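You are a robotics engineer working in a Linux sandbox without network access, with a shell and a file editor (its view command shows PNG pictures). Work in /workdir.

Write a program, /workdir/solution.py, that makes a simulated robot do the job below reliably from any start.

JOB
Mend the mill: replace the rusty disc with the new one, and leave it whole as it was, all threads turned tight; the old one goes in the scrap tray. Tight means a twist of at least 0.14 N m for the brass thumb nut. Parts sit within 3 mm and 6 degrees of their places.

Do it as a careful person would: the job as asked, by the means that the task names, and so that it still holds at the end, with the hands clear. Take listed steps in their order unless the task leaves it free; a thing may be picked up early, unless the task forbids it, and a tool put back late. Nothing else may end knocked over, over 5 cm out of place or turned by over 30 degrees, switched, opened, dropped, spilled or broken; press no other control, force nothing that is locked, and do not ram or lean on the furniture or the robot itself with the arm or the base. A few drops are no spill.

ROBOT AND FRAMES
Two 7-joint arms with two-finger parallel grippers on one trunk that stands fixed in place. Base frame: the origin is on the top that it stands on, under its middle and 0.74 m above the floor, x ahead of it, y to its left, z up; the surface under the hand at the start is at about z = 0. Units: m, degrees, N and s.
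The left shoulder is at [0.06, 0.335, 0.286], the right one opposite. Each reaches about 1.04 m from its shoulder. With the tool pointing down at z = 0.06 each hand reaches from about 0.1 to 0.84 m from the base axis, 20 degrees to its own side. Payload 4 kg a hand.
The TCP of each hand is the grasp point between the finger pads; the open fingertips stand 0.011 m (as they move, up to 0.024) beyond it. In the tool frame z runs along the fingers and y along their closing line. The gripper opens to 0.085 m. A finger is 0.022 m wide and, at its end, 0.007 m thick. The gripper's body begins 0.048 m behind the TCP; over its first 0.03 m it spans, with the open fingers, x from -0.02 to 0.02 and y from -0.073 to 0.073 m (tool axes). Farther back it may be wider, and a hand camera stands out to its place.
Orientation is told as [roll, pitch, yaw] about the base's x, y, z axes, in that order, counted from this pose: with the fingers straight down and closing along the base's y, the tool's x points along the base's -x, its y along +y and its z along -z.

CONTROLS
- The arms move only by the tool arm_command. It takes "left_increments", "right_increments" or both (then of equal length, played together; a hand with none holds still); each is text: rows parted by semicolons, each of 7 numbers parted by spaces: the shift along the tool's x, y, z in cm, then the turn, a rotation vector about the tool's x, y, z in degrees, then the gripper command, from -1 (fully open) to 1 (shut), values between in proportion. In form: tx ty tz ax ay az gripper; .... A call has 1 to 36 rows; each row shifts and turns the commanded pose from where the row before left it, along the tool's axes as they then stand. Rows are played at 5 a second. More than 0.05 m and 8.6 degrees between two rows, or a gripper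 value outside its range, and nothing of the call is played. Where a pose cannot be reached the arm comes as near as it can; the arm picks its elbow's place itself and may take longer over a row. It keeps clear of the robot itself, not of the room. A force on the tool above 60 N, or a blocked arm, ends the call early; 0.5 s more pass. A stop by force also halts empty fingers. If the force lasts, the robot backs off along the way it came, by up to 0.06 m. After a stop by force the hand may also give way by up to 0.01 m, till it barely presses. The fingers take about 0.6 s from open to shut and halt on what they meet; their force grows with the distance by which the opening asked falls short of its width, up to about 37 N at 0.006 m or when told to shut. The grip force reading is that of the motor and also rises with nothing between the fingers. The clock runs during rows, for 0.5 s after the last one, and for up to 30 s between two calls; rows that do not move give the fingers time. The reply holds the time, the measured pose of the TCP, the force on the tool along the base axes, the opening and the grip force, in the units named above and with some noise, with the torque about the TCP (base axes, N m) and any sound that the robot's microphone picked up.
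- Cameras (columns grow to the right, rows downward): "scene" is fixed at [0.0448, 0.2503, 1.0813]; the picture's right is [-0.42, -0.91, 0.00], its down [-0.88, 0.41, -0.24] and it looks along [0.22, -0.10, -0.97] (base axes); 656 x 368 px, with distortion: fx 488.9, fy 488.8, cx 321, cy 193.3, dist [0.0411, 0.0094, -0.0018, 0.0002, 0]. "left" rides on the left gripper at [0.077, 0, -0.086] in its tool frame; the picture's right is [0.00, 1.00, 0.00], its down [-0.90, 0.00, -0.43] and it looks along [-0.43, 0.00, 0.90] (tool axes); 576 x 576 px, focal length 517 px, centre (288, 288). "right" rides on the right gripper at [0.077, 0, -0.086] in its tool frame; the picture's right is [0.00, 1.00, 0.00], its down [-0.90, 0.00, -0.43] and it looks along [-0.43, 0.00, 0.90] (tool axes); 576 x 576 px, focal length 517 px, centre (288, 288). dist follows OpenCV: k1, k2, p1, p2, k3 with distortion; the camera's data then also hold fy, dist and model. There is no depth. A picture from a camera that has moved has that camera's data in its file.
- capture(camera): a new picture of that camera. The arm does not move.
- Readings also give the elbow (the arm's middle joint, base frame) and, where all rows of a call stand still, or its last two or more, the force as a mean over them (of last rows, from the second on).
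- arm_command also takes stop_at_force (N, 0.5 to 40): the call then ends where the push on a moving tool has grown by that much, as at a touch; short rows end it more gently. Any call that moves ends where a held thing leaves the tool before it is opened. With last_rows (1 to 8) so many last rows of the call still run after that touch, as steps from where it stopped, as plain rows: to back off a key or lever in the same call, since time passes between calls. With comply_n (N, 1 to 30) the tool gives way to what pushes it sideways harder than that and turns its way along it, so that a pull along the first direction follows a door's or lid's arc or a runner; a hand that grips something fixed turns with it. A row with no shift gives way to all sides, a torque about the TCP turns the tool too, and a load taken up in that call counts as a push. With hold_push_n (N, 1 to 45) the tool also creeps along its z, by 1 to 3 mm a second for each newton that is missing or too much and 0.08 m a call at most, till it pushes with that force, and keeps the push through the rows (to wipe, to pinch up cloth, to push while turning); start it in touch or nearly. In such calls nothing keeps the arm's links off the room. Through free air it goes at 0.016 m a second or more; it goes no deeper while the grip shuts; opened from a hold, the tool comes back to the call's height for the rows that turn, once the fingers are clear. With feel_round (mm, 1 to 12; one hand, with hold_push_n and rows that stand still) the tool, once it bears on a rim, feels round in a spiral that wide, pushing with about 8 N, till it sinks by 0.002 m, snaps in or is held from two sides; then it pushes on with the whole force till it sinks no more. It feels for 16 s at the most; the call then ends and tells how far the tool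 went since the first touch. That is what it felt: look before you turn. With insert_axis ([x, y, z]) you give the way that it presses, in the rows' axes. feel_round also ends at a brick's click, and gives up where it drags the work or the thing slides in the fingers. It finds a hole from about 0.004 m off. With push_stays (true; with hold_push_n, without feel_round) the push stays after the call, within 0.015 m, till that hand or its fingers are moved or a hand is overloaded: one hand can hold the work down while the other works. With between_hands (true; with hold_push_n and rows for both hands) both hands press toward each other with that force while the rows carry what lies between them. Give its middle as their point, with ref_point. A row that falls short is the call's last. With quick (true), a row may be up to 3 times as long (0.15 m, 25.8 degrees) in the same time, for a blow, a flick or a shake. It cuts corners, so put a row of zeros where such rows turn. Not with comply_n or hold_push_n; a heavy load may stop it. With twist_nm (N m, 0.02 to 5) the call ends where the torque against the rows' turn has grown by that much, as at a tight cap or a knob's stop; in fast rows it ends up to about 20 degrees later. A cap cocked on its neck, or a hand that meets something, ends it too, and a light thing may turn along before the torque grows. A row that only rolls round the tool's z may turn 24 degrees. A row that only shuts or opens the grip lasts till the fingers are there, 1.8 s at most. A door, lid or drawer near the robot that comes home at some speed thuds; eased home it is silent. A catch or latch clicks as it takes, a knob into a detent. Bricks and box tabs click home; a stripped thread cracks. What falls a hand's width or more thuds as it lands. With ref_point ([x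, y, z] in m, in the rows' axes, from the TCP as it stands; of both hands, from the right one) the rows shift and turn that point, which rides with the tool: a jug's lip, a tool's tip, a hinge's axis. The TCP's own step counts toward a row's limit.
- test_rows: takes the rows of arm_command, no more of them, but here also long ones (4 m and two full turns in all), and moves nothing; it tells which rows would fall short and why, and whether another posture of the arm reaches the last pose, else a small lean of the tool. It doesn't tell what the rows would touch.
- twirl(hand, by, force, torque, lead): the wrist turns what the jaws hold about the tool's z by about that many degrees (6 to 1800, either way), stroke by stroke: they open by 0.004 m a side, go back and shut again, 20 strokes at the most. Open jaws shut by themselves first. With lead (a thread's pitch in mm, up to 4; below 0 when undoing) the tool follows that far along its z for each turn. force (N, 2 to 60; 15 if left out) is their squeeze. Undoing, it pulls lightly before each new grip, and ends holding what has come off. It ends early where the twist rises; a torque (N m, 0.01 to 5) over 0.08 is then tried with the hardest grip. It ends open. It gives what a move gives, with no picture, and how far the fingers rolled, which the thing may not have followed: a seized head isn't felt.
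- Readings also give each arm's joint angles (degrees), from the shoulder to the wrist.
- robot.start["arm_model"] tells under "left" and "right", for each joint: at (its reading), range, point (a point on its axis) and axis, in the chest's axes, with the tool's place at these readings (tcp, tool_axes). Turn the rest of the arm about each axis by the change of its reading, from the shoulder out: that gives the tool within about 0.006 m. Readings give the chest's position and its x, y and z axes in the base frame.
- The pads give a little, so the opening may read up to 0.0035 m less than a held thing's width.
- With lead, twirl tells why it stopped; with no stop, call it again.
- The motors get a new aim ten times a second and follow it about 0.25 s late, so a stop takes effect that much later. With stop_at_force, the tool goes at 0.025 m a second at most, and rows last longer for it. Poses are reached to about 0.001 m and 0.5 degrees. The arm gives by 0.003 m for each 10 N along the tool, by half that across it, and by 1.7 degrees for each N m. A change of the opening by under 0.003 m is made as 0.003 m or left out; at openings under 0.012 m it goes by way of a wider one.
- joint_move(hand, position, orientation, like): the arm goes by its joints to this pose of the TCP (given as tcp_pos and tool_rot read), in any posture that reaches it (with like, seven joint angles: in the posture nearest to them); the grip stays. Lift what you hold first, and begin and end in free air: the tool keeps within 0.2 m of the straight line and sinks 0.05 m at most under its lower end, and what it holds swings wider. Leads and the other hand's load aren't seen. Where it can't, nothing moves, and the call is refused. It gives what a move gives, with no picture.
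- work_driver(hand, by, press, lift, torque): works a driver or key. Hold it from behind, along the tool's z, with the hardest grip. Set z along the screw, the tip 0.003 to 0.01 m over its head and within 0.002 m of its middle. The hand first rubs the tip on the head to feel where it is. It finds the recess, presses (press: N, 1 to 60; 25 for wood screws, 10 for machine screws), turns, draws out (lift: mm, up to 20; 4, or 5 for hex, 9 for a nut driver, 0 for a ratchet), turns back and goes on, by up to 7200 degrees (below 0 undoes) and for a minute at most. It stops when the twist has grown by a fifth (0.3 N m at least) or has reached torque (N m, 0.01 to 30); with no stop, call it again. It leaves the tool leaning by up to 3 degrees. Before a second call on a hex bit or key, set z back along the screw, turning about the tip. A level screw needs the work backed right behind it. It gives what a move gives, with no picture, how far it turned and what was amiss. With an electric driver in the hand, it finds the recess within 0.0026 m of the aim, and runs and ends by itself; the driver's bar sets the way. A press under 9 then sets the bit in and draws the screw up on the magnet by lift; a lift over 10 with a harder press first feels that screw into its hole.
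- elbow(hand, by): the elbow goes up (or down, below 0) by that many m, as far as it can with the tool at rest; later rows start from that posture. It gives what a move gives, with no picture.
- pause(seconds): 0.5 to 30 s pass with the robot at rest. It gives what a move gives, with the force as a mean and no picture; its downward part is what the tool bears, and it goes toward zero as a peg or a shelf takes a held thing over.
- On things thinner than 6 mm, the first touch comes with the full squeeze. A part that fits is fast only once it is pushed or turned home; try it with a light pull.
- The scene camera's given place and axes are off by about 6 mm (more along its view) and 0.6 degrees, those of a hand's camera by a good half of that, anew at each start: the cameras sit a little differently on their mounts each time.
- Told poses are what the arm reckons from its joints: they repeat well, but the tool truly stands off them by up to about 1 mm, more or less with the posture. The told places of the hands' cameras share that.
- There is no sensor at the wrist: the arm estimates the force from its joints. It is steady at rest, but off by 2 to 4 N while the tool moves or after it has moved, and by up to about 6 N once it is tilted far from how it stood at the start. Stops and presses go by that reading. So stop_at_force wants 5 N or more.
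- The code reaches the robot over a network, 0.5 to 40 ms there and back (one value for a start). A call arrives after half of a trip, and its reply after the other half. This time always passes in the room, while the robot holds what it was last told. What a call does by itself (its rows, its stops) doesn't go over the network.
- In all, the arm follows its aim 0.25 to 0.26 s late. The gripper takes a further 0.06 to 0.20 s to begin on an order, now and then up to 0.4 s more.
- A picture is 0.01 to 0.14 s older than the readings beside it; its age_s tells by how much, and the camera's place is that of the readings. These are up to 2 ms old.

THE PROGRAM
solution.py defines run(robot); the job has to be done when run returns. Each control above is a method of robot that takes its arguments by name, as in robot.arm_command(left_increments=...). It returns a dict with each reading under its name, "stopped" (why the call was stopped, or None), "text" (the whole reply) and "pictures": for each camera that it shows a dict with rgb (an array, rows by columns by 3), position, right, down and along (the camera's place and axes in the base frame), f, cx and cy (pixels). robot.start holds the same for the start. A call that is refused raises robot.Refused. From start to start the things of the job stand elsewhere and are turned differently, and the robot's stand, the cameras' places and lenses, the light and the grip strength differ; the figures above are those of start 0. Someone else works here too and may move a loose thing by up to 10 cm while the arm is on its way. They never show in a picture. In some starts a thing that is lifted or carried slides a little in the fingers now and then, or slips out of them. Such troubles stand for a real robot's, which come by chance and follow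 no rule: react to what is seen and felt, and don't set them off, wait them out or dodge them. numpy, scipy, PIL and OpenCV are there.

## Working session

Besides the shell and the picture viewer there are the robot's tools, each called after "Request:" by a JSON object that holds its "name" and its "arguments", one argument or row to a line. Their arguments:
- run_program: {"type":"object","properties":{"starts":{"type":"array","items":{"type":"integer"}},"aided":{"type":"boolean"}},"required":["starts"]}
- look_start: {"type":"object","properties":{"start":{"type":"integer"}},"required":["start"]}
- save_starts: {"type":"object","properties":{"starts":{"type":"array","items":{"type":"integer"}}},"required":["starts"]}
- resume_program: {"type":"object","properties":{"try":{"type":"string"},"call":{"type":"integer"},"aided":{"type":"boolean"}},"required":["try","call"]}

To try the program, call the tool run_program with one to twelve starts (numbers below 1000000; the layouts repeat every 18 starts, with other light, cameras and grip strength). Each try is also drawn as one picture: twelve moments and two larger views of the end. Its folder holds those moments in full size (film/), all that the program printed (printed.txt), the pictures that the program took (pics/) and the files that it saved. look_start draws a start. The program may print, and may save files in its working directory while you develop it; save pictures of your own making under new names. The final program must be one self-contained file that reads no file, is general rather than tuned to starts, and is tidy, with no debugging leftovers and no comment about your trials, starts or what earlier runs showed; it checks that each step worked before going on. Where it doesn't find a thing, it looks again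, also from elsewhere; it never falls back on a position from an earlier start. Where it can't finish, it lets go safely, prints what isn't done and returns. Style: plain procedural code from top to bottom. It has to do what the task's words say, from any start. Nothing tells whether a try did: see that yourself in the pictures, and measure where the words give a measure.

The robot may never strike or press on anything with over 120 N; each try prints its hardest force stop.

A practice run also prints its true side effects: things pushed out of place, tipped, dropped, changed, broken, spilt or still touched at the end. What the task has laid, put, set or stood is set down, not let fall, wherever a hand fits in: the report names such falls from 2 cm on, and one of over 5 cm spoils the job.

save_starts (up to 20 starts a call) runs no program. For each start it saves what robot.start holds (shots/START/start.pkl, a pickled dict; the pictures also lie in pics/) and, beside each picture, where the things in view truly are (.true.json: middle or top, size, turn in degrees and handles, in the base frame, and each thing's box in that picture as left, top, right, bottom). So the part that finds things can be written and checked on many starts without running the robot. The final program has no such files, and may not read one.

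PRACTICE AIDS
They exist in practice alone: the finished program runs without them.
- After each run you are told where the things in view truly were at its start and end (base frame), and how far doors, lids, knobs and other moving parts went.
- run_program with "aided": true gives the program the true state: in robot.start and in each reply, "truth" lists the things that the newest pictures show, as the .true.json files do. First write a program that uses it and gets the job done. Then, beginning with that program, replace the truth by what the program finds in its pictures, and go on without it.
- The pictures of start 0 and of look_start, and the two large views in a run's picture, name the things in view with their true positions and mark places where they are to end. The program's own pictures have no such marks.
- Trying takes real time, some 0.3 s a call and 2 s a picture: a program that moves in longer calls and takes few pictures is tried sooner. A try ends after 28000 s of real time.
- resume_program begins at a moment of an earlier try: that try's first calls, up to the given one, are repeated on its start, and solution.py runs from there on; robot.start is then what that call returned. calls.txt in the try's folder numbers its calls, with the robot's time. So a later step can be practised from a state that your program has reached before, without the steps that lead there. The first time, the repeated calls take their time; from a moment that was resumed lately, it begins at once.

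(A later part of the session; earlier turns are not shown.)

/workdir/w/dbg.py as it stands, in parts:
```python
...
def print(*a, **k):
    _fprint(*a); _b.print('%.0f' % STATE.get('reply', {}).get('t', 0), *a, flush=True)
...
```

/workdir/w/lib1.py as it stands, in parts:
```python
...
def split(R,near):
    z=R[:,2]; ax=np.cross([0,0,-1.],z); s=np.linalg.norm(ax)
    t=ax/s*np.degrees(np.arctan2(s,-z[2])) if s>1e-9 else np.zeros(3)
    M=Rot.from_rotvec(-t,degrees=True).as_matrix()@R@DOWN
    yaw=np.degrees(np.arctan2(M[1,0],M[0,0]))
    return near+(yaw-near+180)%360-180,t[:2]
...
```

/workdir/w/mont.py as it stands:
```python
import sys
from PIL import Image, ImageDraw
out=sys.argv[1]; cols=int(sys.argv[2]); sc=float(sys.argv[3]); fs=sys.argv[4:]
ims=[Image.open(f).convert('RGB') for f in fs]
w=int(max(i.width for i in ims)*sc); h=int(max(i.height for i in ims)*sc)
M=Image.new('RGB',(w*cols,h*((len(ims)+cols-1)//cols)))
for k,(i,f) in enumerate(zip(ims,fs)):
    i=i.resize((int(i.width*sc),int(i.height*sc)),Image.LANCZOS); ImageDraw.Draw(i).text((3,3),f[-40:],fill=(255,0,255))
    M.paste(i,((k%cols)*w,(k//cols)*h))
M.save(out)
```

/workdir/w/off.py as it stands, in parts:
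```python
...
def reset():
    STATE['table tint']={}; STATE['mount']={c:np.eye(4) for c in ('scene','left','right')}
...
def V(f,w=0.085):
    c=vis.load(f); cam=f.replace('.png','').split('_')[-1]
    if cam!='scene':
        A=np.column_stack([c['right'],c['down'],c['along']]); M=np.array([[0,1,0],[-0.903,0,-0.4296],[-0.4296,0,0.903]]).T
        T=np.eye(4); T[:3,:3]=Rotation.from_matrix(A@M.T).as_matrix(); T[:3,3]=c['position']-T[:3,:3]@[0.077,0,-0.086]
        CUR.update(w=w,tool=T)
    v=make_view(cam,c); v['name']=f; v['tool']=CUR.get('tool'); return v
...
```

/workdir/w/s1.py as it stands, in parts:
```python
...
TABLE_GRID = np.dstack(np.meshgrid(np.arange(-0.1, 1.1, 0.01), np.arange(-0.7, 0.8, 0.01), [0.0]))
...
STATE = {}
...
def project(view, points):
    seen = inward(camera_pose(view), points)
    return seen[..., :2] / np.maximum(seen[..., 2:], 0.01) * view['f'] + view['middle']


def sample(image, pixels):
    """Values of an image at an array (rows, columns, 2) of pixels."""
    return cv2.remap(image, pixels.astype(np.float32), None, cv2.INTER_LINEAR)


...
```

Request:
{"name": "run_program", "arguments": {
  "starts": [3001,3002,3003,3004,3005,3006,3007,3008,3009,3010,3011,3012]
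}}

```text
start 3001: the program ran to its end; ended at 828 s after 309 calls; force stops 0; side effects: none; picture: runs/056_start3001/film.png
truly, at the start (base frame, m): food mill bowl middle [0.267, 0.222, 0.059], turned -81.0 degrees; new disc middle [0.313, -0.034, 0.025], turned -82.0 degrees; mill crank middle [0.272, 0.164, 0.098], turned -81.0 degrees; brass thumb nut middle [0.27, 0.177, 0.116], turned -81.0 degrees; rusty disc middle [0.27, 0.177, 0.075], turned -81.0 degrees; scrap tray top [0.26, -0.23, 0.004], turned -90.0 degrees; leaflet middle [0.53, 0.176, 0.133], turned -94.0 degrees; crank rest middle [0.27, 0.445, 0.03], turned -90.0 degrees; scrap tray middle [0.26, -0.23, 0.011], turned -90.0 degrees
truly, at the end (base frame, m): food mill bowl middle [0.268, 0.221, 0.059], turned -81.0 degrees; new disc middle [0.271, 0.176, 0.075], turned -58.0 degrees; mill crank middle [0.273, 0.163, 0.098], turned -81.0 degrees; brass thumb nut middle [0.271, 0.176, 0.116], turned -82.0 degrees; rusty disc middle [0.26, -0.23, 0.029], turned -32.0 degrees; scrap tray top [0.26, -0.23, 0.004], turned -90.0 degrees; leaflet middle [0.53, 0.176, 0.133], turned -94.0 degrees; crank rest middle [0.27, 0.444, 0.03], turned -90.0 degrees; scrap tray middle [0.26, -0.23, 0.011], turned -90.0 degrees
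The mill is mended.

start 3002: the program ran to its end; ended at 850 s after 317 calls; force stops 0; side effects: none; picture: runs/056_start3002/film.png
truly, at the start (base frame, m): food mill bowl middle [0.292, 0.206, 0.059], turned -120.0 degrees; new disc middle [0.276, -0.048, 0.025], turned 85.0 degrees; mill crank middle [0.259, 0.158, 0.098], turned -120.0 degrees; brass thumb nut middle [0.266, 0.169, 0.116], turned -120.0 degrees; rusty disc middle [0.266, 0.169, 0.075], turned -120.0 degrees; scrap tray top [0.36, -0.23, 0.004], turned -90.0 degrees; crank rest middle [0.37, 0.445, 0.03], turned -90.0 degrees; scrap tray middle [0.36, -0.23, 0.011], turned -90.0 degrees; leaflet middle [0.655, 0.178, 0.133], turned -96.0 degrees
truly, at the end (base frame, m): food mill bowl middle [0.288, 0.204, 0.059], turned -123.0 degrees; new disc middle [0.26, 0.169, 0.075], turned 97.0 degrees; mill crank middle [0.252, 0.157, 0.098], turned -125.0 degrees; brass thumb nut middle [0.26, 0.168, 0.116], turned 89.0 degrees; rusty disc middle [0.365, -0.23, 0.029], turned -76.0 degrees; scrap tray top [0.36, -0.23, 0.004], turned -90.0 degrees; crank rest middle [0.37, 0.445, 0.03], turned -90.0 degrees; scrap tray middle [0.36, -0.23, 0.011], turned -90.0 degrees; leaflet middle [0.655, 0.178, 0.133], turned -96.0 degrees
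The mill is mended.

start 3003: the program ran to its end; ended at 945 s after 352 calls; force stops 0; side effects: none; picture: runs/056_start3003/film.png
truly, at the start (base frame, m): food mill bowl middle [0.366, 0.262, 0.059], turned -105.0 degrees; new disc middle [0.377, 0.016, 0.025], turned -125.0 degrees; mill crank middle [0.347, 0.207, 0.098], turned -105.0 degrees; brass thumb nut middle [0.35, 0.219, 0.116], turned -105.0 degrees; rusty disc middle [0.35, 0.22, 0.075], turned -105.0 degrees; scrap tray top [0.36, -0.18, 0.004], turned -90.0 degrees; scrap tray middle [0.36, -0.18, 0.011], turned -90.0 degrees; crank rest middle [0.37, 0.495, 0.03], turned -90.0 degrees; leaflet middle [0.658, 0.265, 0.133], turned -89.0 degrees
truly, at the end (base frame, m): food mill bowl middle [0.366, 0.26, 0.059], turned -104.0 degrees; new disc middle [0.351, 0.218, 0.075], turned -110.0 degrees; mill crank middle [0.347, 0.205, 0.098], turned -107.0 degrees; brass thumb nut middle [0.35, 0.218, 0.116], turned 150.0 degrees; rusty disc middle [0.361, -0.18, 0.029], turned -84.0 degrees; scrap tray top [0.36, -0.18, 0.004], turned -90.0 degrees; crank rest middle [0.371, 0.495, 0.03], turned -90.0 degrees; scrap tray middle [0.36, -0.18, 0.011], turned -90.0 degrees; leaflet middle [0.658, 0.265, 0.133], turned -89.0 degrees
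Trying again: the new disc is not where it was.
The mill is mended.

start 3004: the program ran to its end; ended at 947 s after 346 calls; force stops 0; side effects: none; picture: runs/056_start3004/film.png
truly, at the start (base frame, m): food mill bowl middle [0.348, 0.217, 0.059], turned -76.0 degrees; new disc middle [0.28, -0.048, 0.025], turned 71.0 degrees; mill crank middle [0.358, 0.16, 0.098], turned -76.0 degrees; brass thumb nut middle [0.355, 0.172, 0.116], turned -76.0 degrees; rusty disc middle [0.355, 0.172, 0.075], turned -76.0 degrees; scrap tray top [0.36, -0.23, 0.004], turned -90.0 degrees; leaflet middle [0.623, 0.103, 0.133], turned -88.0 degrees; scrap tray middle [0.36, -0.23, 0.011], turned -90.0 degrees; crank rest middle [0.37, 0.445, 0.03], turned -90.0 degrees
truly, at the end (base frame, m): food mill bowl middle [0.351, 0.218, 0.059], turned -75.0 degrees; new disc middle [0.358, 0.174, 0.075], turned 71.0 degrees; mill crank middle [0.361, 0.161, 0.098], turned -75.0 degrees; brass thumb nut middle [0.358, 0.173, 0.116], turned -164.0 degrees; rusty disc middle [0.36, -0.229, 0.029], turned -119.0 degrees; scrap tray top [0.36, -0.23, 0.004], turned -90.0 degrees; crank rest middle [0.37, 0.445, 0.03], turned -90.0 degrees; scrap tray middle [0.36, -0.23, 0.011], turned -90.0 degrees
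Trying again: the crank slipped out of the fingers.
The mill is mended.

start 3005: the program ran to its end; ended at 860 s after 320 calls; force stops 0; side effects: none; picture: runs/056_start3005/film.png
truly, at the start (base frame, m): food mill bowl middle [0.32, 0.188, 0.059], turned -129.0 degrees; new disc middle [0.214, -0.067, 0.025], turned -13.0 degrees; mill crank middle [0.28, 0.145, 0.098], turned -129.0 degrees; brass thumb nut middle [0.288, 0.155, 0.116], turned -129.0 degrees; rusty disc middle [0.288, 0.156, 0.075], turned -129.0 degrees; scrap tray top [0.36, -0.23, 0.004], turned -90.0 degrees; crank rest middle [0.37, 0.445, 0.03], turned -90.0 degrees; leaflet middle [0.635, 0.251, 0.133], turned -80.0 degrees; scrap tray middle [0.36, -0.23, 0.011], turned -90.0 degrees
truly, at the end (base frame, m): food mill bowl middle [0.315, 0.185, 0.059], turned -132.0 degrees; new disc middle [0.282, 0.156, 0.075], turned -97.0 degrees; mill crank middle [0.273, 0.145, 0.098], turned -133.0 degrees; brass thumb nut middle [0.282, 0.155, 0.116], turned -44.0 degrees; rusty disc middle [0.359, -0.23, 0.029], turned -97.0 degrees; scrap tray top [0.36, -0.23, 0.004], turned -90.0 degrees; scrap tray middle [0.36, -0.23, 0.011], turned -90.0 degrees; crank rest middle [0.371, 0.445, 0.03], turned -90.0 degrees; leaflet middle [0.635, 0.251, 0.133], turned -80.0 degrees
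The mill is mended.

start 3006: the program ran to its end; ended at 859 s after 321 calls; force stops 0; side effects: none; picture: runs/056_start3006/film.png
truly, at the start (base frame, m): food mill bowl middle [0.274, 0.275, 0.059], turned -95.0 degrees; new disc middle [0.348, 0.004, 0.025], turned 13.0 degrees; mill crank middle [0.264, 0.218, 0.098], turned -95.0 degrees; brass thumb nut middle [0.265, 0.231, 0.116], turned -95.0 degrees; rusty disc middle [0.265, 0.231, 0.075], turned -95.0 degrees; scrap tray top [0.31, -0.18, 0.004], turned -90.0 degrees; scrap tray middle [0.31, -0.18, 0.011], turned -90.0 degrees; leaflet middle [0.596, 0.288, 0.133], turned -98.0 degrees; crank rest middle [0.32, 0.495, 0.03], turned -90.0 degrees
truly, at the end (base frame, m): food mill bowl middle [0.272, 0.272, 0.059], turned -96.0 degrees; new disc middle [0.263, 0.228, 0.075], turned 36.0 degrees; mill crank middle [0.261, 0.214, 0.098], turned -98.0 degrees; brass thumb nut middle [0.263, 0.228, 0.116], turned -39.0 degrees; rusty disc middle [0.31, -0.179, 0.029], turned -44.0 degrees; scrap tray top [0.31, -0.18, 0.004], turned -90.0 degrees; leaflet middle [0.596, 0.288, 0.133], turned -98.0 degrees; crank rest middle [0.32, 0.495, 0.03], turned -90.0 degrees; scrap tray middle [0.31, -0.18, 0.011], turned -90.0 degrees
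The mill is mended.

start 3007: the program ran to its end; ended at 991 s after 367 calls; force stops 0; side effects: none; picture: runs/056_start3007/film.png
truly, at the start (base frame, m): food mill bowl middle [0.317, 0.185, 0.059], turned -71.0 degrees; new disc middle [0.4, -0.06, 0.025], turned 152.0 degrees; mill crank middle [0.332, 0.129, 0.098], turned -71.0 degrees; brass thumb nut middle [0.328, 0.141, 0.116], turned -71.0 degrees; rusty disc middle [0.328, 0.141, 0.075], turned -71.0 degrees; scrap tray top [0.36, -0.23, 0.004], turned -90.0 degrees; leaflet middle [0.613, 0.285, 0.133], turned -81.0 degrees; scrap tray middle [0.36, -0.23, 0.011], turned -90.0 degrees; crank rest middle [0.37, 0.445, 0.03], turned -90.0 degrees
truly, at the end (base frame, m): food mill bowl middle [0.317, 0.182, 0.059], turned -72.0 degrees; new disc middle [0.327, 0.139, 0.075], turned 175.0 degrees; mill crank middle [0.331, 0.126, 0.098], turned -73.0 degrees; brass thumb nut middle [0.327, 0.138, 0.116], turned -147.0 degrees; rusty disc middle [0.36, -0.23, 0.029], turned -120.0 degrees; scrap tray top [0.36, -0.23, 0.004], turned -90.0 degrees; crank rest middle [0.37, 0.446, 0.03], turned -90.0 degrees; scrap tray middle [0.36, -0.23, 0.011], turned -90.0 degrees; leaflet middle [0.613, 0.285, 0.133], turned -81.0 degrees
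Trying again: the old disc slipped out of the fingers.
Trying again: the new disc is not where it was.
The mill is mended.

start 3008: the program ran to its end; ended at 835 s after 309 calls; force stops 0; side effects: none; picture: runs/056_start3008/film.png
truly, at the start (base frame, m): food mill bowl middle [0.328, 0.206, 0.059], turned -112.0 degrees; new disc middle [0.401, -0.061, 0.025], turned -90.0 degrees; mill crank middle [0.303, 0.154, 0.098], turned -112.0 degrees; brass thumb nut middle [0.307, 0.166, 0.116], turned -112.0 degrees; rusty disc middle [0.307, 0.166, 0.075], turned -112.0 degrees; scrap tray top [0.36, -0.23, 0.004], turned -90.0 degrees; crank rest middle [0.37, 0.445, 0.03], turned -90.0 degrees; scrap tray middle [0.36, -0.23, 0.011], turned -90.0 degrees; leaflet middle [0.654, 0.079, 0.133], turned -86.0 degrees
truly, at the end (base frame, m): food mill bowl middle [0.327, 0.205, 0.059], turned -111.0 degrees; new disc middle [0.306, 0.165, 0.075], turned -81.0 degrees; mill crank middle [0.301, 0.152, 0.098], turned -112.0 degrees; brass thumb nut middle [0.306, 0.165, 0.116], turned 117.0 degrees; rusty disc middle [0.36, -0.23, 0.029], turned -75.0 degrees; scrap tray top [0.36, -0.23, 0.004], turned -90.0 degrees; scrap tray middle [0.36, -0.23, 0.011], turned -90.0 degrees; crank rest middle [0.37, 0.445, 0.03], turned -90.0 degrees
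The mill is mended.

start 3009: the program ran to its end; ended at 838 s after 310 calls; force stops 0; side effects: none; picture: runs/056_start3009/film.png
truly, at the start (base frame, m): food mill bowl middle [0.357, 0.227, 0.059], turned -82.0 degrees; new disc middle [0.152, 0.019, 0.025], turned -60.0 degrees; mill crank middle [0.361, 0.169, 0.098], turned -82.0 degrees; brass thumb nut middle [0.359, 0.181, 0.116], turned -82.0 degrees; rusty disc middle [0.359, 0.181, 0.075], turned -82.0 degrees; scrap tray top [0.31, -0.18, 0.004], turned -90.0 degrees; leaflet middle [0.603, 0.297, 0.133], turned -93.0 degrees; scrap tray middle [0.31, -0.18, 0.011], turned -90.0 degrees; crank rest middle [0.32, 0.495, 0.03], turned -90.0 degrees
truly, at the end (base frame, m): food mill bowl middle [0.357, 0.224, 0.059], turned -84.0 degrees; new disc middle [0.357, 0.179, 0.075], turned -9.0 degrees; mill crank middle [0.358, 0.166, 0.098], turned -85.0 degrees; brass thumb nut middle [0.357, 0.179, 0.116], turned 141.0 degrees; rusty disc middle [0.31, -0.18, 0.029], turned -121.0 degrees; scrap tray top [0.31, -0.18, 0.004], turned -90.0 degrees; leaflet middle [0.603, 0.297, 0.133], turned -93.0 degrees; scrap tray middle [0.31, -0.18, 0.011], turned -90.0 degrees; crank rest middle [0.32, 0.496, 0.03], turned -90.0 degrees
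The mill is mended.

start 3010: the program ran to its end; ended at 929 s after 336 calls; force stops 0; side effects: none; picture: runs/056_start3010/film.png
truly, at the start (base frame, m): food mill bowl middle [0.451, 0.016, 0.059], turned -8.0 degrees; new disc middle [0.703, -0.008, 0.025], turned 106.0 degrees; mill crank middle [0.508, 0.004, 0.098], turned -8.0 degrees; brass thumb nut middle [0.495, 0.005, 0.116], turned -8.0 degrees; rusty disc middle [0.495, 0.005, 0.075], turned -8.0 degrees; scrap tray top [0.88, 0.01, 0.004], turned 0.0 degrees; leaflet middle [0.597, 0.307, 0.133], turned 5.0 degrees
truly, at the end (base frame, m): food mill bowl middle [0.453, 0.017, 0.059], turned -11.0 degrees; new disc middle [0.496, 0.004, 0.075], turned 94.0 degrees; mill crank middle [0.509, 0.001, 0.098], turned -11.0 degrees; brass thumb nut middle [0.497, 0.004, 0.116], turned -103.0 degrees; rusty disc middle [0.881, 0.01, 0.029], turned 94.0 degrees; scrap tray top [0.88, 0.01, 0.004], turned 0.0 degrees; leaflet middle [0.597, 0.307, 0.133], turned 5.0 degrees
Trying again: the crank slipped out of the fingers.
The mill is mended.

start 3011: the program ran to its end; ended at 228 s after 94 calls; force stops 0; side effects: none; picture: runs/056_start3011/film.png
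truly, at the start (base frame, m): food mill bowl middle [0.247, 0.201, 0.059], turned -100.0 degrees; new disc middle [0.34, -0.06, 0.025], turned -1.0 degrees; mill crank middle [0.233, 0.144, 0.098], turned -100.0 degrees; brass thumb nut middle [0.235, 0.157, 0.116], turned -100.0 degrees; rusty disc middle [0.235, 0.157, 0.075], turned -100.0 degrees; leaflet middle [0.531, 0.22, 0.133], turned -84.0 degrees; crank rest middle [0.27, 0.445, 0.03], turned -90.0 degrees
truly, at the end (base frame, m): food mill bowl middle [0.247, 0.201, 0.059], turned -100.0 degrees; new disc middle [0.34, -0.06, 0.025], turned -1.0 degrees; mill crank middle [0.233, 0.144, 0.098], turned -100.0 degrees; brass thumb nut middle [0.235, 0.157, 0.116], turned -100.0 degrees; rusty disc middle [0.235, 0.157, 0.075], turned -100.0 degrees; scrap tray top [0.26, -0.23, 0.004], turned -90.0 degrees; leaflet middle [0.531, 0.22, 0.133], turned -84.0 degrees; crank rest middle [0.27, 0.445, 0.03], turned -90.0 degrees; scrap tray middle [0.26, -0.23, 0.011], turned -90.0 degrees
Trying again: the rest was not found.
Trying again: the rest was not found.
Trying again: the rest was not found.
Trying again: the rest was not found.
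Stopped: there is too much trouble with the mill. Not done: nut to the table, crank to the rest, old disc to the tray, new disc to the mill, crank to the mill, nut to the mill, nut turned tight.

start 3012: the program ran to its end; ended at 994 s after 355 calls; force stops 0; side effects: none; picture: runs/056_start3012/film.png
truly, at the start (base frame, m): food mill bowl middle [0.238, 0.222, 0.059], turned -86.0 degrees; new disc middle [0.299, -0.001, 0.025], turned -80.0 degrees; mill crank middle [0.238, 0.164, 0.098], turned -86.0 degrees; brass thumb nut middle [0.237, 0.177, 0.116], turned -86.0 degrees; rusty disc middle [0.237, 0.177, 0.075], turned -86.0 degrees; scrap tray top [0.31, -0.18, 0.004], turned -90.0 degrees; leaflet middle [0.496, 0.151, 0.133], turned -84.0 degrees; scrap tray middle [0.31, -0.18, 0.011], turned -90.0 degrees; crank rest middle [0.32, 0.495, 0.03], turned -90.0 degrees
truly, at the end (base frame, m): food mill bowl middle [0.237, 0.222, 0.059], turned -86.0 degrees; new disc middle [0.236, 0.176, 0.075], turned -62.0 degrees; mill crank middle [0.237, 0.163, 0.098], turned -86.0 degrees; brass thumb nut middle [0.235, 0.176, 0.116], turned -178.0 degrees; rusty disc middle [0.311, -0.18, 0.029], turned -15.0 degrees; scrap tray top [0.31, -0.18, 0.004], turned -90.0 degrees; leaflet middle [0.496, 0.151, 0.133], turned -84.0 degrees; crank rest middle [0.32, 0.496, 0.03], turned -90.0 degrees; scrap tray middle [0.31, -0.18, 0.011], turned -90.0 degrees
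Trying again: the new disc is not where it was.
The mill is mended.
```

```bash
cd /workdir; cmp solution.py w/clean_056.py && echo same; ls runs/056_start3011/pics/*.png | head -20; head -40 runs/056_start3011/calls.txt | cut -c1-160; F=$(ls runs/056_start3011/pics/*.png | grep -v '/000_' | head -10); python3 w/mont.py /tmp/m3011.png 4 0.6 $F
```

```text
same
runs/056_start3011/pics/000_left.png
runs/056_start3011/pics/000_right.png
runs/056_start3011/pics/000_scene.png
runs/056_start3011/pics/001_scene.png
runs/056_start3011/pics/007_left.png
runs/056_start3011/pics/010_left.png
runs/056_start3011/pics/013_left.png
runs/056_start3011/pics/017_left.png
runs/056_start3011/pics/020_left.png
runs/056_start3011/pics/023_left.png
runs/056_start3011/pics/025_left.png
runs/056_start3011/pics/028_left.png
runs/056_start3011/pics/031_left.png
runs/056_start3011/pics/033_scene.png
runs/056_start3011/pics/037_left.png
runs/056_start3011/pics/040_left.png
runs/056_start3011/pics/043_left.png
runs/056_start3011/pics/046_left.png
runs/056_start3011/pics/049_left.png
runs/056_start3011/pics/052_left.png
1 0.1 s capture
2 8.1 s joint_move
3 12.2 s joint_move
4 15.7 s joint_move
5 15.8 s capture
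6 22.1 s joint_move
7 22.1 s capture
8 28.4 s joint_move
9 28.4 s capture
10 34.6 s joint_move
11 36.6 s joint_move
12 36.6 s capture
13 42.9 s joint_move
14 43.0 s capture
15 49.3 s joint_move
16 49.3 s capture
17 51.7 s joint_move
18 51.8 s capture
19 58.1 s joint_move
20 58.1 s capture
21 64.4 s joint_move
22 64.5 s capture
23 66.4 s arm_command
24 66.5 s capture
25 67.8 s arm_command
26 69.7 s joint_move
27 71.3 s joint_move
28 71.3 s capture
29 77.6 s joint_move
30 77.7 s capture
31 84.0 s joint_move
32 84.0 s capture
33 86.4 s joint_move
34 88.3 s joint_move
35 88.3 s capture
36 94.6 s joint_move
37 94.7 s capture
38 100.9 s joint_move
39 101.0 s capture
40 103.4 s joint_move
```

View /tmp/m3011.png

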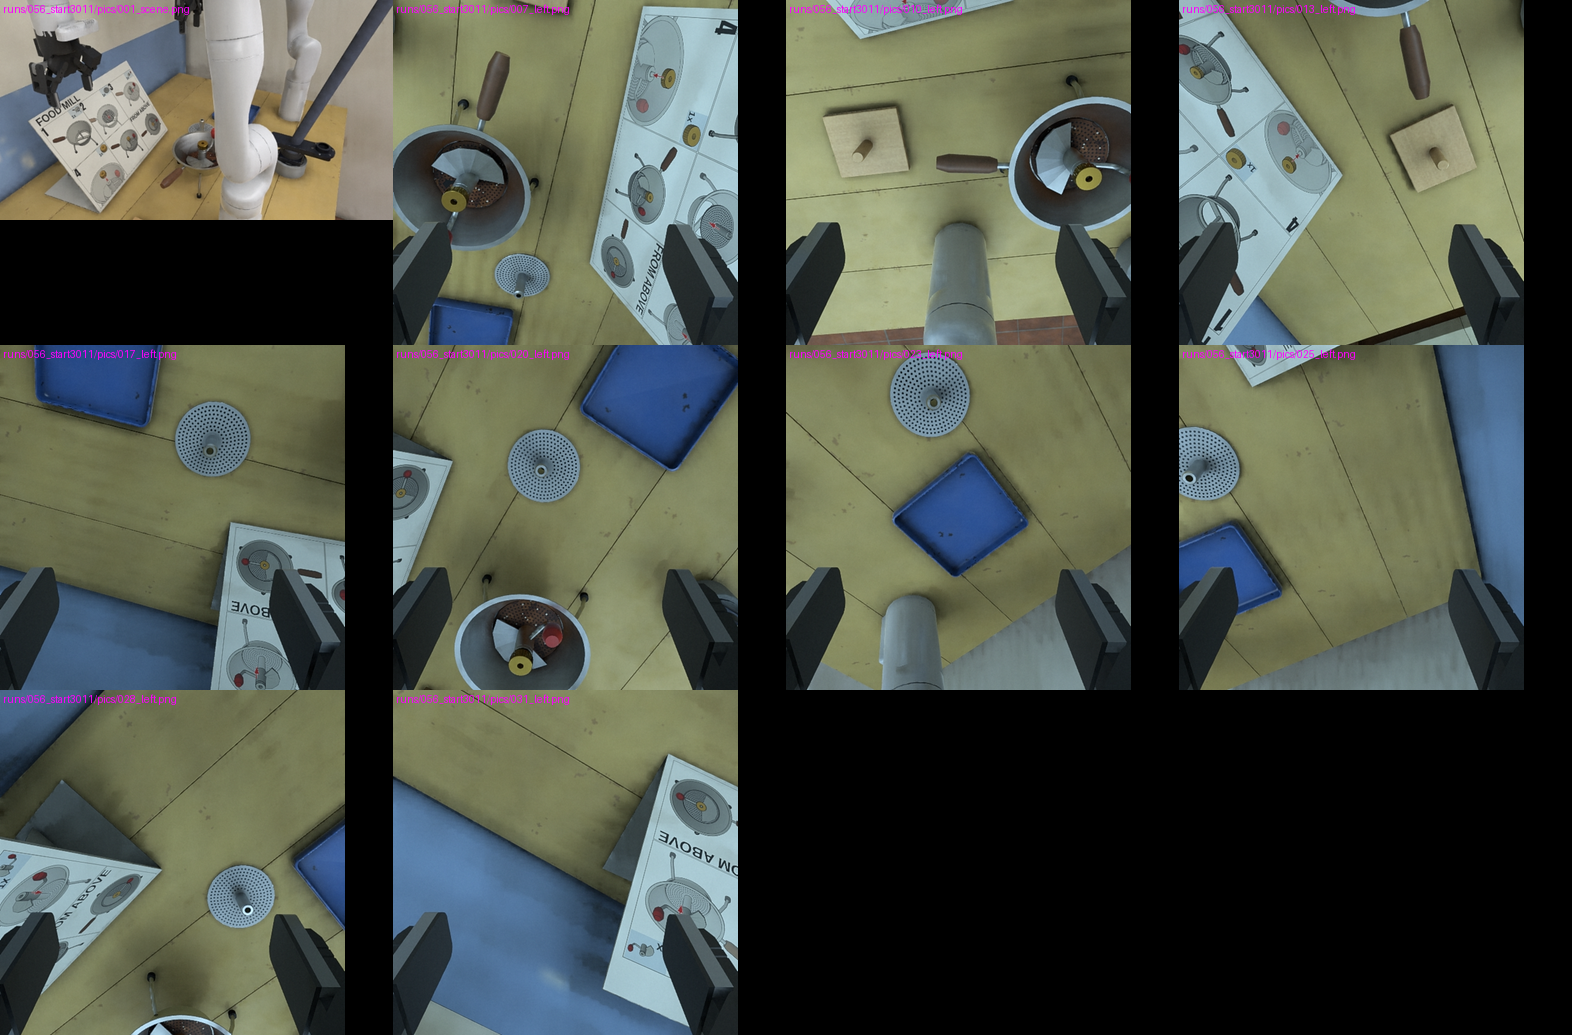

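```bash
cd /workdir && cat runs/056_start3011/pics/010_left.json | head -c 900; echo; cat > /tmp/c1.py <<'E'
import numpy as np, cv2, glob
from PIL import Image
def tint(f):
    rgb=np.array(Image.open(f).convert('RGB')).astype(np.float32)
    logs=np.log(cv2.GaussianBlur(cv2.GaussianBlur(rgb,(0,0),0.7),(0,0),0.8)+4); return logs[...,[0,2]]-logs[...,[1]]
for n,box in (('007',None),('010',(90,200,190,225)),('013',(385,205,450,235)),('017',None),('020',None)):
    t=tint(f'runs/056_start3011/pics/{n}_left.png')
    m=cv2.inRange(t,(0.0,-0.6),(0.3,-0.3))>0; w=cv2.inRange(t,(-0.2,-0.8),(0.4,-0.2))>0
    print(n,'narrow %.2f'%m.mean(),np.round(np.median(t[m],0),3) if m.any() else None,'wide %.2f'%w.mean(),np.round(np.median(t[w],0),3), np.round(np.percentile(t[w],[5,95],axis=0),3).tolist())
    if box: p=t[box[1]:box[3],box[0]:box[2]].reshape(-1,2); print('   rest',np.round(np.median(p,0),3),np.round(np.percentile(p,[5,95],axis=0),3).tolist())
E
python3 /tmp/c1.py; ls shots | head -30; ls w/*.py | tr '\n' ' '
```

```text
{"position": [0.4161, 0.2899, 0.4453], "right": [-0.1275, -0.9919, -0.0009], "down": [-0.8934, 0.1144, 0.4345], "along": [-0.4308, 0.0561, -0.9006], "f": 516.7, "cx": 288.0, "cy": 288.0, "age_s": 0.037}
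007 narrow 0.01 [ 0.043 -0.43 ] wide 0.46 [-0.027 -0.335] [[-0.043, -0.368], [-0.008, -0.296]]
010 narrow 0.00 [ 0.046 -0.351] wide 0.63 [-0.039 -0.306] [[-0.05, -0.353], [-0.008, -0.241]]
   rest [ 0.007 -0.205] [[0.001, -0.223], [0.014, -0.19]]
013 narrow 0.01 [ 0.07  -0.432] wide 0.59 [-0.037 -0.321] [[-0.051, -0.358], [0.015, -0.236]]
   rest [ 0.013 -0.222] [[0.002, -0.243], [0.027, -0.196]]
017 narrow 0.00 [ 0.003 -0.375] wide 0.54 [-0.028 -0.347] [[-0.041, -0.373], [-0.012, -0.314]]
020 narrow 0.00 [ 0.011 -0.385] wide 0.61 [-0.034 -0.328] [[-0.048, -0.361], [-0.013, -0.263]]
0
1
10
11
12
13
14
15
16
17
2
3
4
5
6
7
8
9
w/b1.py w/b2.py w/b3.py w/b4.py w/b5.py w/b6.py w/bare.py w/bare2.py w/br.py w/bundle.py w/cases.py w/clean_044.py w/clean_052.py w/clean_056.py w/col.py w/dbg.py w/drop.py w/e1.py w/e10.py w/e11.py w/e2.py w/e3.py w/e4.py w/e5.py w/e6.py w/e7.py w/e8.py w/e9.py w/epi.py w/j1.py w/j2.py w/j3.py w/j4.py w/j5.py w/land.py w/lay.py w/leg.py w/lib0.py w/lib1.py w/lifts.py w/m1.py w/ml.py w/ml2.py w/ml3.py w/mlv.py w/mont.py w/off.py w/p1.py w/p10.py w/p11.py w/p12.py w/p2.py w/p3.py w/p4.py w/p5.py w/p6.py w/p7.py w/p8.py w/p9.py w/pic.py w/res.py w/s1.py w/s2.py w/s3.py w/sheet.py w/show.py w/sol_019.py w/t1.py w/t10.py w/t2.py w/t3.py w/t4.py w/t5.py w/t6.py w/t7.py w/t8.py w/t9.py w/vis.py 
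```

Request:
{"name": "save_starts", "arguments": {
  "starts": [5001,5002,5003,5004,5005,5006,5007,5008,5009,5010,5011,5012,5013,5014,5015,5016,5017,5018,5019,5020]
}}

```text
shots/5001: start.pkl, pics/000_scene.true.json, pics/000_right.true.json, pics/000_left.true.json
shots/5002: start.pkl, pics/000_scene.true.json, pics/000_right.true.json, pics/000_left.true.json
shots/5003: start.pkl, pics/000_scene.true.json, pics/000_right.true.json, pics/000_left.true.json
shots/5004: start.pkl, pics/000_scene.true.json, pics/000_right.true.json, pics/000_left.true.json
shots/5005: start.pkl, pics/000_scene.true.json, pics/000_right.true.json, pics/000_left.true.json
shots/5006: start.pkl, pics/000_scene.true.json, pics/000_right.true.json, pics/000_left.true.json
shots/5007: start.pkl, pics/000_scene.true.json, pics/000_right.true.json, pics/000_left.true.json
shots/5008: start.pkl, pics/000_scene.true.json, pics/000_right.true.json, pics/000_left.true.json
shots/5009: start.pkl, pics/000_scene.true.json, pics/000_right.true.json, pics/000_left.true.json
shots/5010: start.pkl, pics/000_scene.true.json, pics/000_right.true.json, pics/000_left.true.json
shots/5011: start.pkl, pics/000_scene.true.json, pics/000_right.true.json, pics/000_left.true.json
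shots/5012: start.pkl, pics/000_scene.true.json, pics/000_right.true.json, pics/000_left.true.json
shots/5013: start.pkl, pics/000_scene.true.json, pics/000_right.true.json, pics/000_left.true.json
shots/5014: start.pkl, pics/000_scene.true.json, pics/000_right.true.json, pics/000_left.true.json
shots/5015: start.pkl, pics/000_scene.true.json, pics/000_right.true.json, pics/000_left.true.json
shots/5016: start.pkl, pics/000_scene.true.json, pics/000_right.true.json, pics/000_left.true.json
shots/5017: start.pkl, pics/000_scene.true.json, pics/000_right.true.json, pics/000_left.true.json
shots/5018: start.pkl, pics/000_scene.true.json, pics/000_right.true.json, pics/000_left.true.json
shots/5019: start.pkl, pics/000_scene.true.json, pics/000_right.true.json, pics/000_left.true.json
shots/5020: start.pkl, pics/000_scene.true.json, pics/000_right.true.json, pics/000_left.true.json
```

Request:
{"name": "save_starts", "arguments": {
  "starts": [5021,5022,5023,5024,5025,5026,5027,5028,5029,5030,5031,5032,5033,5034,5035,5036,5037,5038,5039,5040]
}}

```text
shots/5021: start.pkl, pics/000_scene.true.json, pics/000_right.true.json, pics/000_left.true.json
shots/5022: start.pkl, pics/000_scene.true.json, pics/000_right.true.json, pics/000_left.true.json
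shots/5023: start.pkl, pics/000_scene.true.json, pics/000_right.true.json, pics/000_left.true.json
shots/5024: start.pkl, pics/000_scene.true.json, pics/000_right.true.json, pics/000_left.true.json
shots/5025: start.pkl, pics/000_scene.true.json, pics/000_right.true.json, pics/000_left.true.json
shots/5026: start.pkl, pics/000_scene.true.json, pics/000_right.true.json, pics/000_left.true.json
shots/5027: start.pkl, pics/000_scene.true.json, pics/000_right.true.json, pics/000_left.true.json
shots/5028: start.pkl, pics/000_scene.true.json, pics/000_right.true.json, pics/000_left.true.json
shots/5029: start.pkl, pics/000_scene.true.json, pics/000_right.true.json, pics/000_left.true.json
shots/5030: start.pkl, pics/000_scene.true.json, pics/000_right.true.json, pics/000_left.true.json
shots/5031: start.pkl, pics/000_scene.true.json, pics/000_right.true.json, pics/000_left.true.json
shots/5032: start.pkl, pics/000_scene.true.json, pics/000_right.true.json, pics/000_left.true.json
shots/5033: start.pkl, pics/000_scene.true.json, pics/000_right.true.json, pics/000_left.true.json
shots/5034: start.pkl, pics/000_scene.true.json, pics/000_right.true.json, pics/000_left.true.json
shots/5035: start.pkl, pics/000_scene.true.json, pics/000_right.true.json, pics/000_left.true.json
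shots/5036: start.pkl, pics/000_scene.true.json, pics/000_right.true.json, pics/000_left.true.json
shots/5037: start.pkl, pics/000_scene.true.json, pics/000_right.true.json, pics/000_left.true.json
shots/5038: start.pkl, pics/000_scene.true.json, pics/000_right.true.json, pics/000_left.true.json
shots/5039: start.pkl, pics/000_scene.true.json, pics/000_right.true.json, pics/000_left.true.json
shots/5040: start.pkl, pics/000_scene.true.json, pics/000_right.true.json, pics/000_left.true.json
```

Request:
{"name": "save_starts", "arguments": {
  "starts": [5041,5042,5043,5044,5045,5046,5047,5048,5049,5050,5051,5052,5053,5054,5055,5056,5057,5058,5059,5060]
}}

```text
shots/5041: start.pkl, pics/000_scene.true.json, pics/000_right.true.json, pics/000_left.true.json
shots/5042: start.pkl, pics/000_scene.true.json, pics/000_right.true.json, pics/000_left.true.json
shots/5043: start.pkl, pics/000_scene.true.json, pics/000_right.true.json, pics/000_left.true.json
shots/5044: start.pkl, pics/000_scene.true.json, pics/000_right.true.json, pics/000_left.true.json
shots/5045: start.pkl, pics/000_scene.true.json, pics/000_right.true.json, pics/000_left.true.json
shots/5046: start.pkl, pics/000_scene.true.json, pics/000_right.true.json, pics/000_left.true.json
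shots/5047: start.pkl, pics/000_scene.true.json, pics/000_right.true.json, pics/000_left.true.json
shots/5048: start.pkl, pics/000_scene.true.json, pics/000_right.true.json, pics/000_left.true.json
shots/5049: start.pkl, pics/000_scene.true.json, pics/000_right.true.json, pics/000_left.true.json
shots/5050: start.pkl, pics/000_scene.true.json, pics/000_right.true.json, pics/000_left.true.json
shots/5051: start.pkl, pics/000_scene.true.json, pics/000_right.true.json, pics/000_left.true.json
shots/5052: start.pkl, pics/000_scene.true.json, pics/000_right.true.json, pics/000_left.true.json
shots/5053: start.pkl, pics/000_scene.true.json, pics/000_right.true.json, pics/000_left.true.json
shots/5054: start.pkl, pics/000_scene.true.json, pics/000_right.true.json, pics/000_left.true.json
shots/5055: start.pkl, pics/000_scene.true.json, pics/000_right.true.json, pics/000_left.true.json
shots/5056: start.pkl, pics/000_scene.true.json, pics/000_right.true.json, pics/000_left.true.json
shots/5057: start.pkl, pics/000_scene.true.json, pics/000_right.true.json, pics/000_left.true.json
shots/5058: start.pkl, pics/000_scene.true.json, pics/000_right.true.json, pics/000_left.true.json
shots/5059: start.pkl, pics/000_scene.true.json, pics/000_right.true.json, pics/000_left.true.json
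shots/5060: start.pkl, pics/000_scene.true.json, pics/000_right.true.json, pics/000_left.true.json
```

```bash
cd /workdir && cat w/col.py | head -50; cat w/off.py | head -40; ls shots/0 shots/0/pics; head -c 1200 shots/0/pics/*scene*.true.json; df -h /workdir | tail -1
```

```text
import sys; sys.path.insert(0,'w')
from vis import *
import glob
def chroma(rgb):
    L=np.log(cv2.GaussianBlur(rgb.astype(np.float32),(0,0),1)+4); return L[...,0]-L[...,1],L[...,2]-L[...,1],L[...,1]
for s in range(18):
  T={}
  for c in ('scene','left','right'):
    for t in json.load(open(f'shots/{s}/pics/000_{c}.true.json'))['things']:
        if 'centre' in t: T[t['name']]=t
  for cam in ('scene','left','right'):
    c=load(f'shots/{s}/pics/000_{cam}'); a,b,g=chroma(c['rgb'])
    tab=(b<-0.3)&(b>-0.9)&(a>-0.05)&(a<0.3)
    a0,b0=np.median(a[tab]),np.median(b[tab]); out='%2d %-5s table %.2f a %.2f(%.3f) b %.2f(%.3f) G %3d |'%(s,cam,tab.mean(),a0,np.percentile(a[tab],90)-a0,b0,b0-np.percentile(b[tab],10),np.exp(np.median(g[tab])))
    n=T['rusty disc']['centre']; w=np.radians(T['mill crank']['yaw'])
    pts={'nut':([n[0],n[1],0.125],0.015),'knob':([n[0]+0.064*np.cos(w),n[1]+0.064*np.sin(w),0.13],0.012)}
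    if 'crank rest' in T: pts['rest']=(T['crank rest']['centre'][:2]+[0.01],0.04)
    if 'scrap tray' in T: pts['tray']=(T['scrap tray']['centre'],0.05)
    pts['disc']=(T['new disc']['centre'][:2]+[0.0],0.04)
    for k,(p,r) in pts.items():
        uv=proj(c,circ(*p,r*0.7,16)).round().astype(int)
        if uv.min()<0 or uv[:,0].max()>=a.shape[1] or uv[:,1].max()>=a.shape[0] or (np.array(p)-c['position'])@c['along']<0: continue
        out+=' %s %.2f %.2f %.1f'%(k,np.median(a[uv[:,1],uv[:,0]])-a0,np.median(b[uv[:,1],uv[:,0]])-b0,np.median(g[uv[:,1],uv[:,0]])-np.median(g[tab]))
    print(out)
"""offline harness"""
import sys,json,glob,time,os
sys.path.insert(0,'/workdir/w'); import vis
exec(open('/workdir/w/s1.py').read())
CUR={}
def opening_of(h): return CUR['w']
def tool_pose(h): return CUR['tool']
def reset():
    STATE['table tint']={}; STATE['mount']={c:np.eye(4) for c in ('scene','left','right')}
reset()
def V(f,w=0.085):
    c=vis.load(f); cam=f.replace('.png','').split('_')[-1]
    if cam!='scene':
        A=np.column_stack([c['right'],c['down'],c['along']]); M=np.array([[0,1,0],[-0.903,0,-0.4296],[-0.4296,0,0.903]]).T
        T=np.eye(4); T[:3,:3]=Rotation.from_matrix(A@M.T).as_matrix(); T[:3,3]=c['position']-T[:3,:3]@[0.077,0,-0.086]
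        CUR.update(w=w,tool=T)
    v=make_view(cam,c); v['name']=f; v['tool']=CUR.get('tool'); return v
def overlay(v,things,mask=True):
    im=np.clip(v['image'],0,255).astype(np.uint8).copy()
    if mask: im[v['free']<0.5,2]=np.maximum(im[v['free']<0.5,2],110)
    for name,pose in things:
        if pose is None: continue
        _,px,n,shown,_=(a[0] for a in outline(v,name,pose[None])); o,f=edge_offsets(v,px,n,1.5)
        for u,g in zip(px[shown],(f&(abs(o)<0.9))[shown]): cv2.circle(im,(int(round(u[0])),int(round(u[1]))),1,(0,255,0) if g else (255,0,255),-1)
    return im
def fmt(p): return 'None' if p is None else '(%.1f %.1f %.1f yaw %.1f tilt %.1f)'%(*(p[:3,3]*1000),heading(p[:3,0]),tilt_of(p))
def truth_of(s):
    T={}
    for c in ('scene','left','right'):
        for t in json.load(open(f'/workdir/shots/{s}/pics/000_{c}.true.json'))['things']:
            if 'centre' in t: T[t['name']]=t
    return T
shots/0:
pics
start.pkl

shots/0/pics:
000_left.json
000_left.png
000_left.true.json
000_right.json
000_right.png
000_right.true.json
000_scene.json
000_scene.png
000_scene.true.json
{"time_s": 0.0, "things": [{"name": "food mill bowl", "centre": [0.274, 0.275, 0.059], "size": [0.27, 0.189, 0.118], "yaw": -95.0, "tilt": 0, "foot_top_z": [0.0, 0.118], "box": [220, 163, 333, 250]}, {"name": "new disc", "centre": [0.348, 0.004, 0.025], "size": [0.105, 0.105, 0.05], "yaw": 13.0, "tilt": 0, "foot_top_z": [0.0, 0.05], "box": [341, 123, 386, 165]}, {"name": "mill crank", "centre": [0.264, 0.218, 0.098], "size": [0.124, 0.097, 0.086], "yaw": -95.0, "tilt": 2, "foot_top_z": [0.053, 0.143], "box": [265, 187, 321, 231]}, {"name": "brass thumb nut", "centre": [0.265, 0.231, 0.116], "size": [0.03, 0.03, 0.018], "yaw": -95.0, "tilt": 0, "foot_top_z": [0.107, 0.125], "box": [278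, 196, 294, 212]}, {"name": "rusty disc", "centre": [0.265, 0.231, 0.075], "size": [0.105, 0.105, 0.05], "yaw": -95.0, "tilt": 0, "foot_top_z": [0.05, 0.1], "box": [264, 187, 312, 235]}, {"name": "scrap tray", "top": [0.31, -0.18, 0.004], "size": [0.148, 0.148], "yaw": -90.0}, {"name": "crank rest", "centre": [0.32, 0.495, 0.03], "size": [0.11, 0.1, 0.06], "yaw": -90.0, "tilt": 0, "foot_top_z": [0.0, 0.06], "box": [140, 224, 173, 258]}, {"name": "leaflet", "centre": [0.596, 0.288, 0.133], "size": [0.42/dev/vda        252G  8.2G   74G  11% /
```

```bash
cd /workdir && cat > /tmp/c2.py <<'E'
exec(open('/workdir/w/off.py').read())
import pickle
def raw(v):
    logs=np.log(cv2.GaussianBlur(v['image'],(0,0),0.8)+4); return logs[...,[0,2]]-logs[...,[1]]
R=[]
for s in sorted(int(x) for x in os.listdir('/workdir/shots')):
    for cam in ('scene','left','right'):
        reset(); v=V(f'/workdir/shots/{s}/pics/000_{cam}.png'); t=raw(v)
        G=TABLE_GRID[(abs(TABLE_GRID[...,1])<0.4)&(TABLE_GRID[...,0]>0.0)&(TABLE_GRID[...,0]<0.6)][:,None]
        px=project(v,G); ok=sample(v['free'],px)[:,0]>0.9; p=sample(cv2.blur(t,(5,5)),px)[ok,0]
        q=p[(p[:,1]-p[:,0]<-0.1)&(p[:,0]<0.45)]
        if len(q)<20: print(s,cam,'few',ok.sum(),len(q)); continue
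        n=cKDTree(q).query_ball_point(q,0.05,return_length=True); m=q[n.argmax()]; near=(abs(q-m)<0.1).all(1); m=np.median(q[near],0)
        old=STATE['table tint'].get(cam,(np.nan,np.nan))
        R.append((s,cam,m,near.sum()/ok.sum(),ok.sum(),np.array(old)))
pickle.dump(R,open('/tmp/tints.pkl','wb'))
for cam in ('scene','left','right'):
    M=np.array([r[2] for r in R if r[1]==cam]); print(cam,len(M),'mean',M.mean(0).round(3),'sd',M.std(0).round(3),'min',M.min(0).round(3),'max',M.max(0).round(3))
M=np.array([r[2] for r in R]); d=M[:,1]-M[:,0]; print('b-r',d.mean(),d.std(),d.min(),d.max(),'corr',np.corrcoef(M.T)[0,1])
for r in R:
    if not abs(r[2]-r[5]).max()<0.025 or r[3]<0.3: print(r[0],r[1],r[2].round(3),'share %.2f'%r[3],r[4],'old',r[5].round(3))
E
python3 /tmp/c2.py
```

```text
scene 78 mean [ 0.158 -0.454] sd [0.032 0.031] min [ 0.079 -0.537] max [ 0.259 -0.389]
left 78 mean [ 0.143 -0.418] sd [0.042 0.106] min [ 0.021 -0.523] max [ 0.241 -0.08 ]
right 78 mean [ 0.163 -0.453] sd [0.034 0.048] min [ 0.057 -0.54 ] max [ 0.316 -0.113]
b-r -0.5965528 0.10243003 -0.8482363 -0.11982336 corr -0.741395030336189
13 left [ 0.066 -0.112] share 0.73 204 old [ 0.189 -0.474]
5009 left [ 0.04 -0.08] share 0.71 520 old [ 0.173 -0.448]
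5010 left [ 0.029 -0.092] share 0.45 443 old [ 0.154 -0.463]
5010 right [ 0.057 -0.113] share 0.52 1237 old [ 0.202 -0.507]
5015 left [ 0.167 -0.476] share 0.53 454 old [ 0.155 -0.444]
5028 left [ 0.021 -0.106] share 0.48 499 old [ 0.148 -0.473]
5035 left [ 0.06  -0.109] share 0.56 567 old [ 0.182 -0.474]
5046 left [ 0.04  -0.085] share 0.50 618 old [ 0.168 -0.451]
5051 left [ 0.127 -0.461] share 0.55 441 old [ 0.115 -0.433]
5053 left [ 0.046 -0.08 ] share 0.54 1360 old [ 0.178 -0.451]
```

```bash
cd /workdir && cat > /tmp/c3.py <<'E'
import numpy as np, cv2, glob, re
from PIL import Image
def tint(f):
    rgb=np.array(Image.open(f).convert('RGB').reduce(4)).astype(np.float32)
    logs=np.log(rgb+4); return (logs[...,[0,2]]-logs[...,[1]]).reshape(-1,2)
def mode(t):
    q=t[(t[:,1]-t[:,0]<-0.22)&(t[:,0]<0.45)&(t[:,1]<-0.2)]
    return (np.median(q,0) if len(q) else np.array([np.nan]*2)),len(q)/len(t)
print('3011:',[(f[-12:-4],mode(tint(f))[0].round(2).tolist()) for f in sorted(glob.glob('runs/056_start3011/pics/*.png'))[:8]])
seen={}
for d in sorted(glob.glob('runs/0[3-5]*_start*')):
    s=int(d.split('start')[1])
    for cam in ('left','right','scene'):
        if (s,cam) in seen: continue
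        fs=sorted(glob.glob(d+f'/pics/*_{cam}.png'))[:6]
        M=[m for m,share in map(lambda f:mode(tint(f)),fs) if share>0.25]
        if M: seen[s,cam]=(np.median(M,0),np.ptp(M,axis=0))
A=np.array([v[0] for v in seen.values()]); print(len(A),A.mean(0),A.std(0))
for k,v in seen.items():
    if abs(v[0]-[0.16,-0.455]).max()>0.085: print(k,v[0].round(3),v[1].round(3))
E
timeout 300 python3 /tmp/c3.py; python3 w/mont.py /tmp/m2.png 3 0.6 runs/056_start3011/pics/000_*.png runs/056_start3011/pics/007_left.png runs/056_start3011/pics/09[0-9]_*.png
```

```text
3011: [('000_left', [-0.03999999910593033, -0.33000001311302185]), ('00_right', [0.17000000178813934, -0.4699999988079071]), ('00_scene', [0.1599999964237213, -0.4399999976158142]), ('01_scene', [0.1599999964237213, -0.4399999976158142]), ('007_left', [-0.029999999329447746, -0.3400000035762787]), ('010_left', [-0.03999999910593033, -0.3100000023841858]), ('013_left', [-0.03999999910593033, -0.3199999928474426]), ('017_left', [-0.029999999329447746, -0.3499999940395355])]
263 [ 0.1544832  -0.43534163] [0.03635105 0.03303548]
(17, 'left') [ 0.047 -0.373] [0.013 0.039]
(404, 'right') [ 0.059 -0.379] [0.009 0.033]
(909, 'right') [ 0.016 -0.33 ] [0.017 0.044]
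(1212, 'scene') [ 0.228 -0.299] [0.001 0.   ]
(2007, 'left') [ 0.256 -0.493] [0.008 0.049]
(2020, 'right') [ 0.119 -0.322] [0.007 0.044]
(2023, 'scene') [ 0.073 -0.39 ] [0. 0.]
(2044, 'left') [ 0.072 -0.363] [0.007 0.038]
(2051, 'scene') [ 0.091 -0.37 ] [0. 0.]
(3001, 'right') [ 0.024 -0.375] [0.017 0.05 ]
(3011, 'left') [-0.034 -0.328] [0.015 0.033]
```

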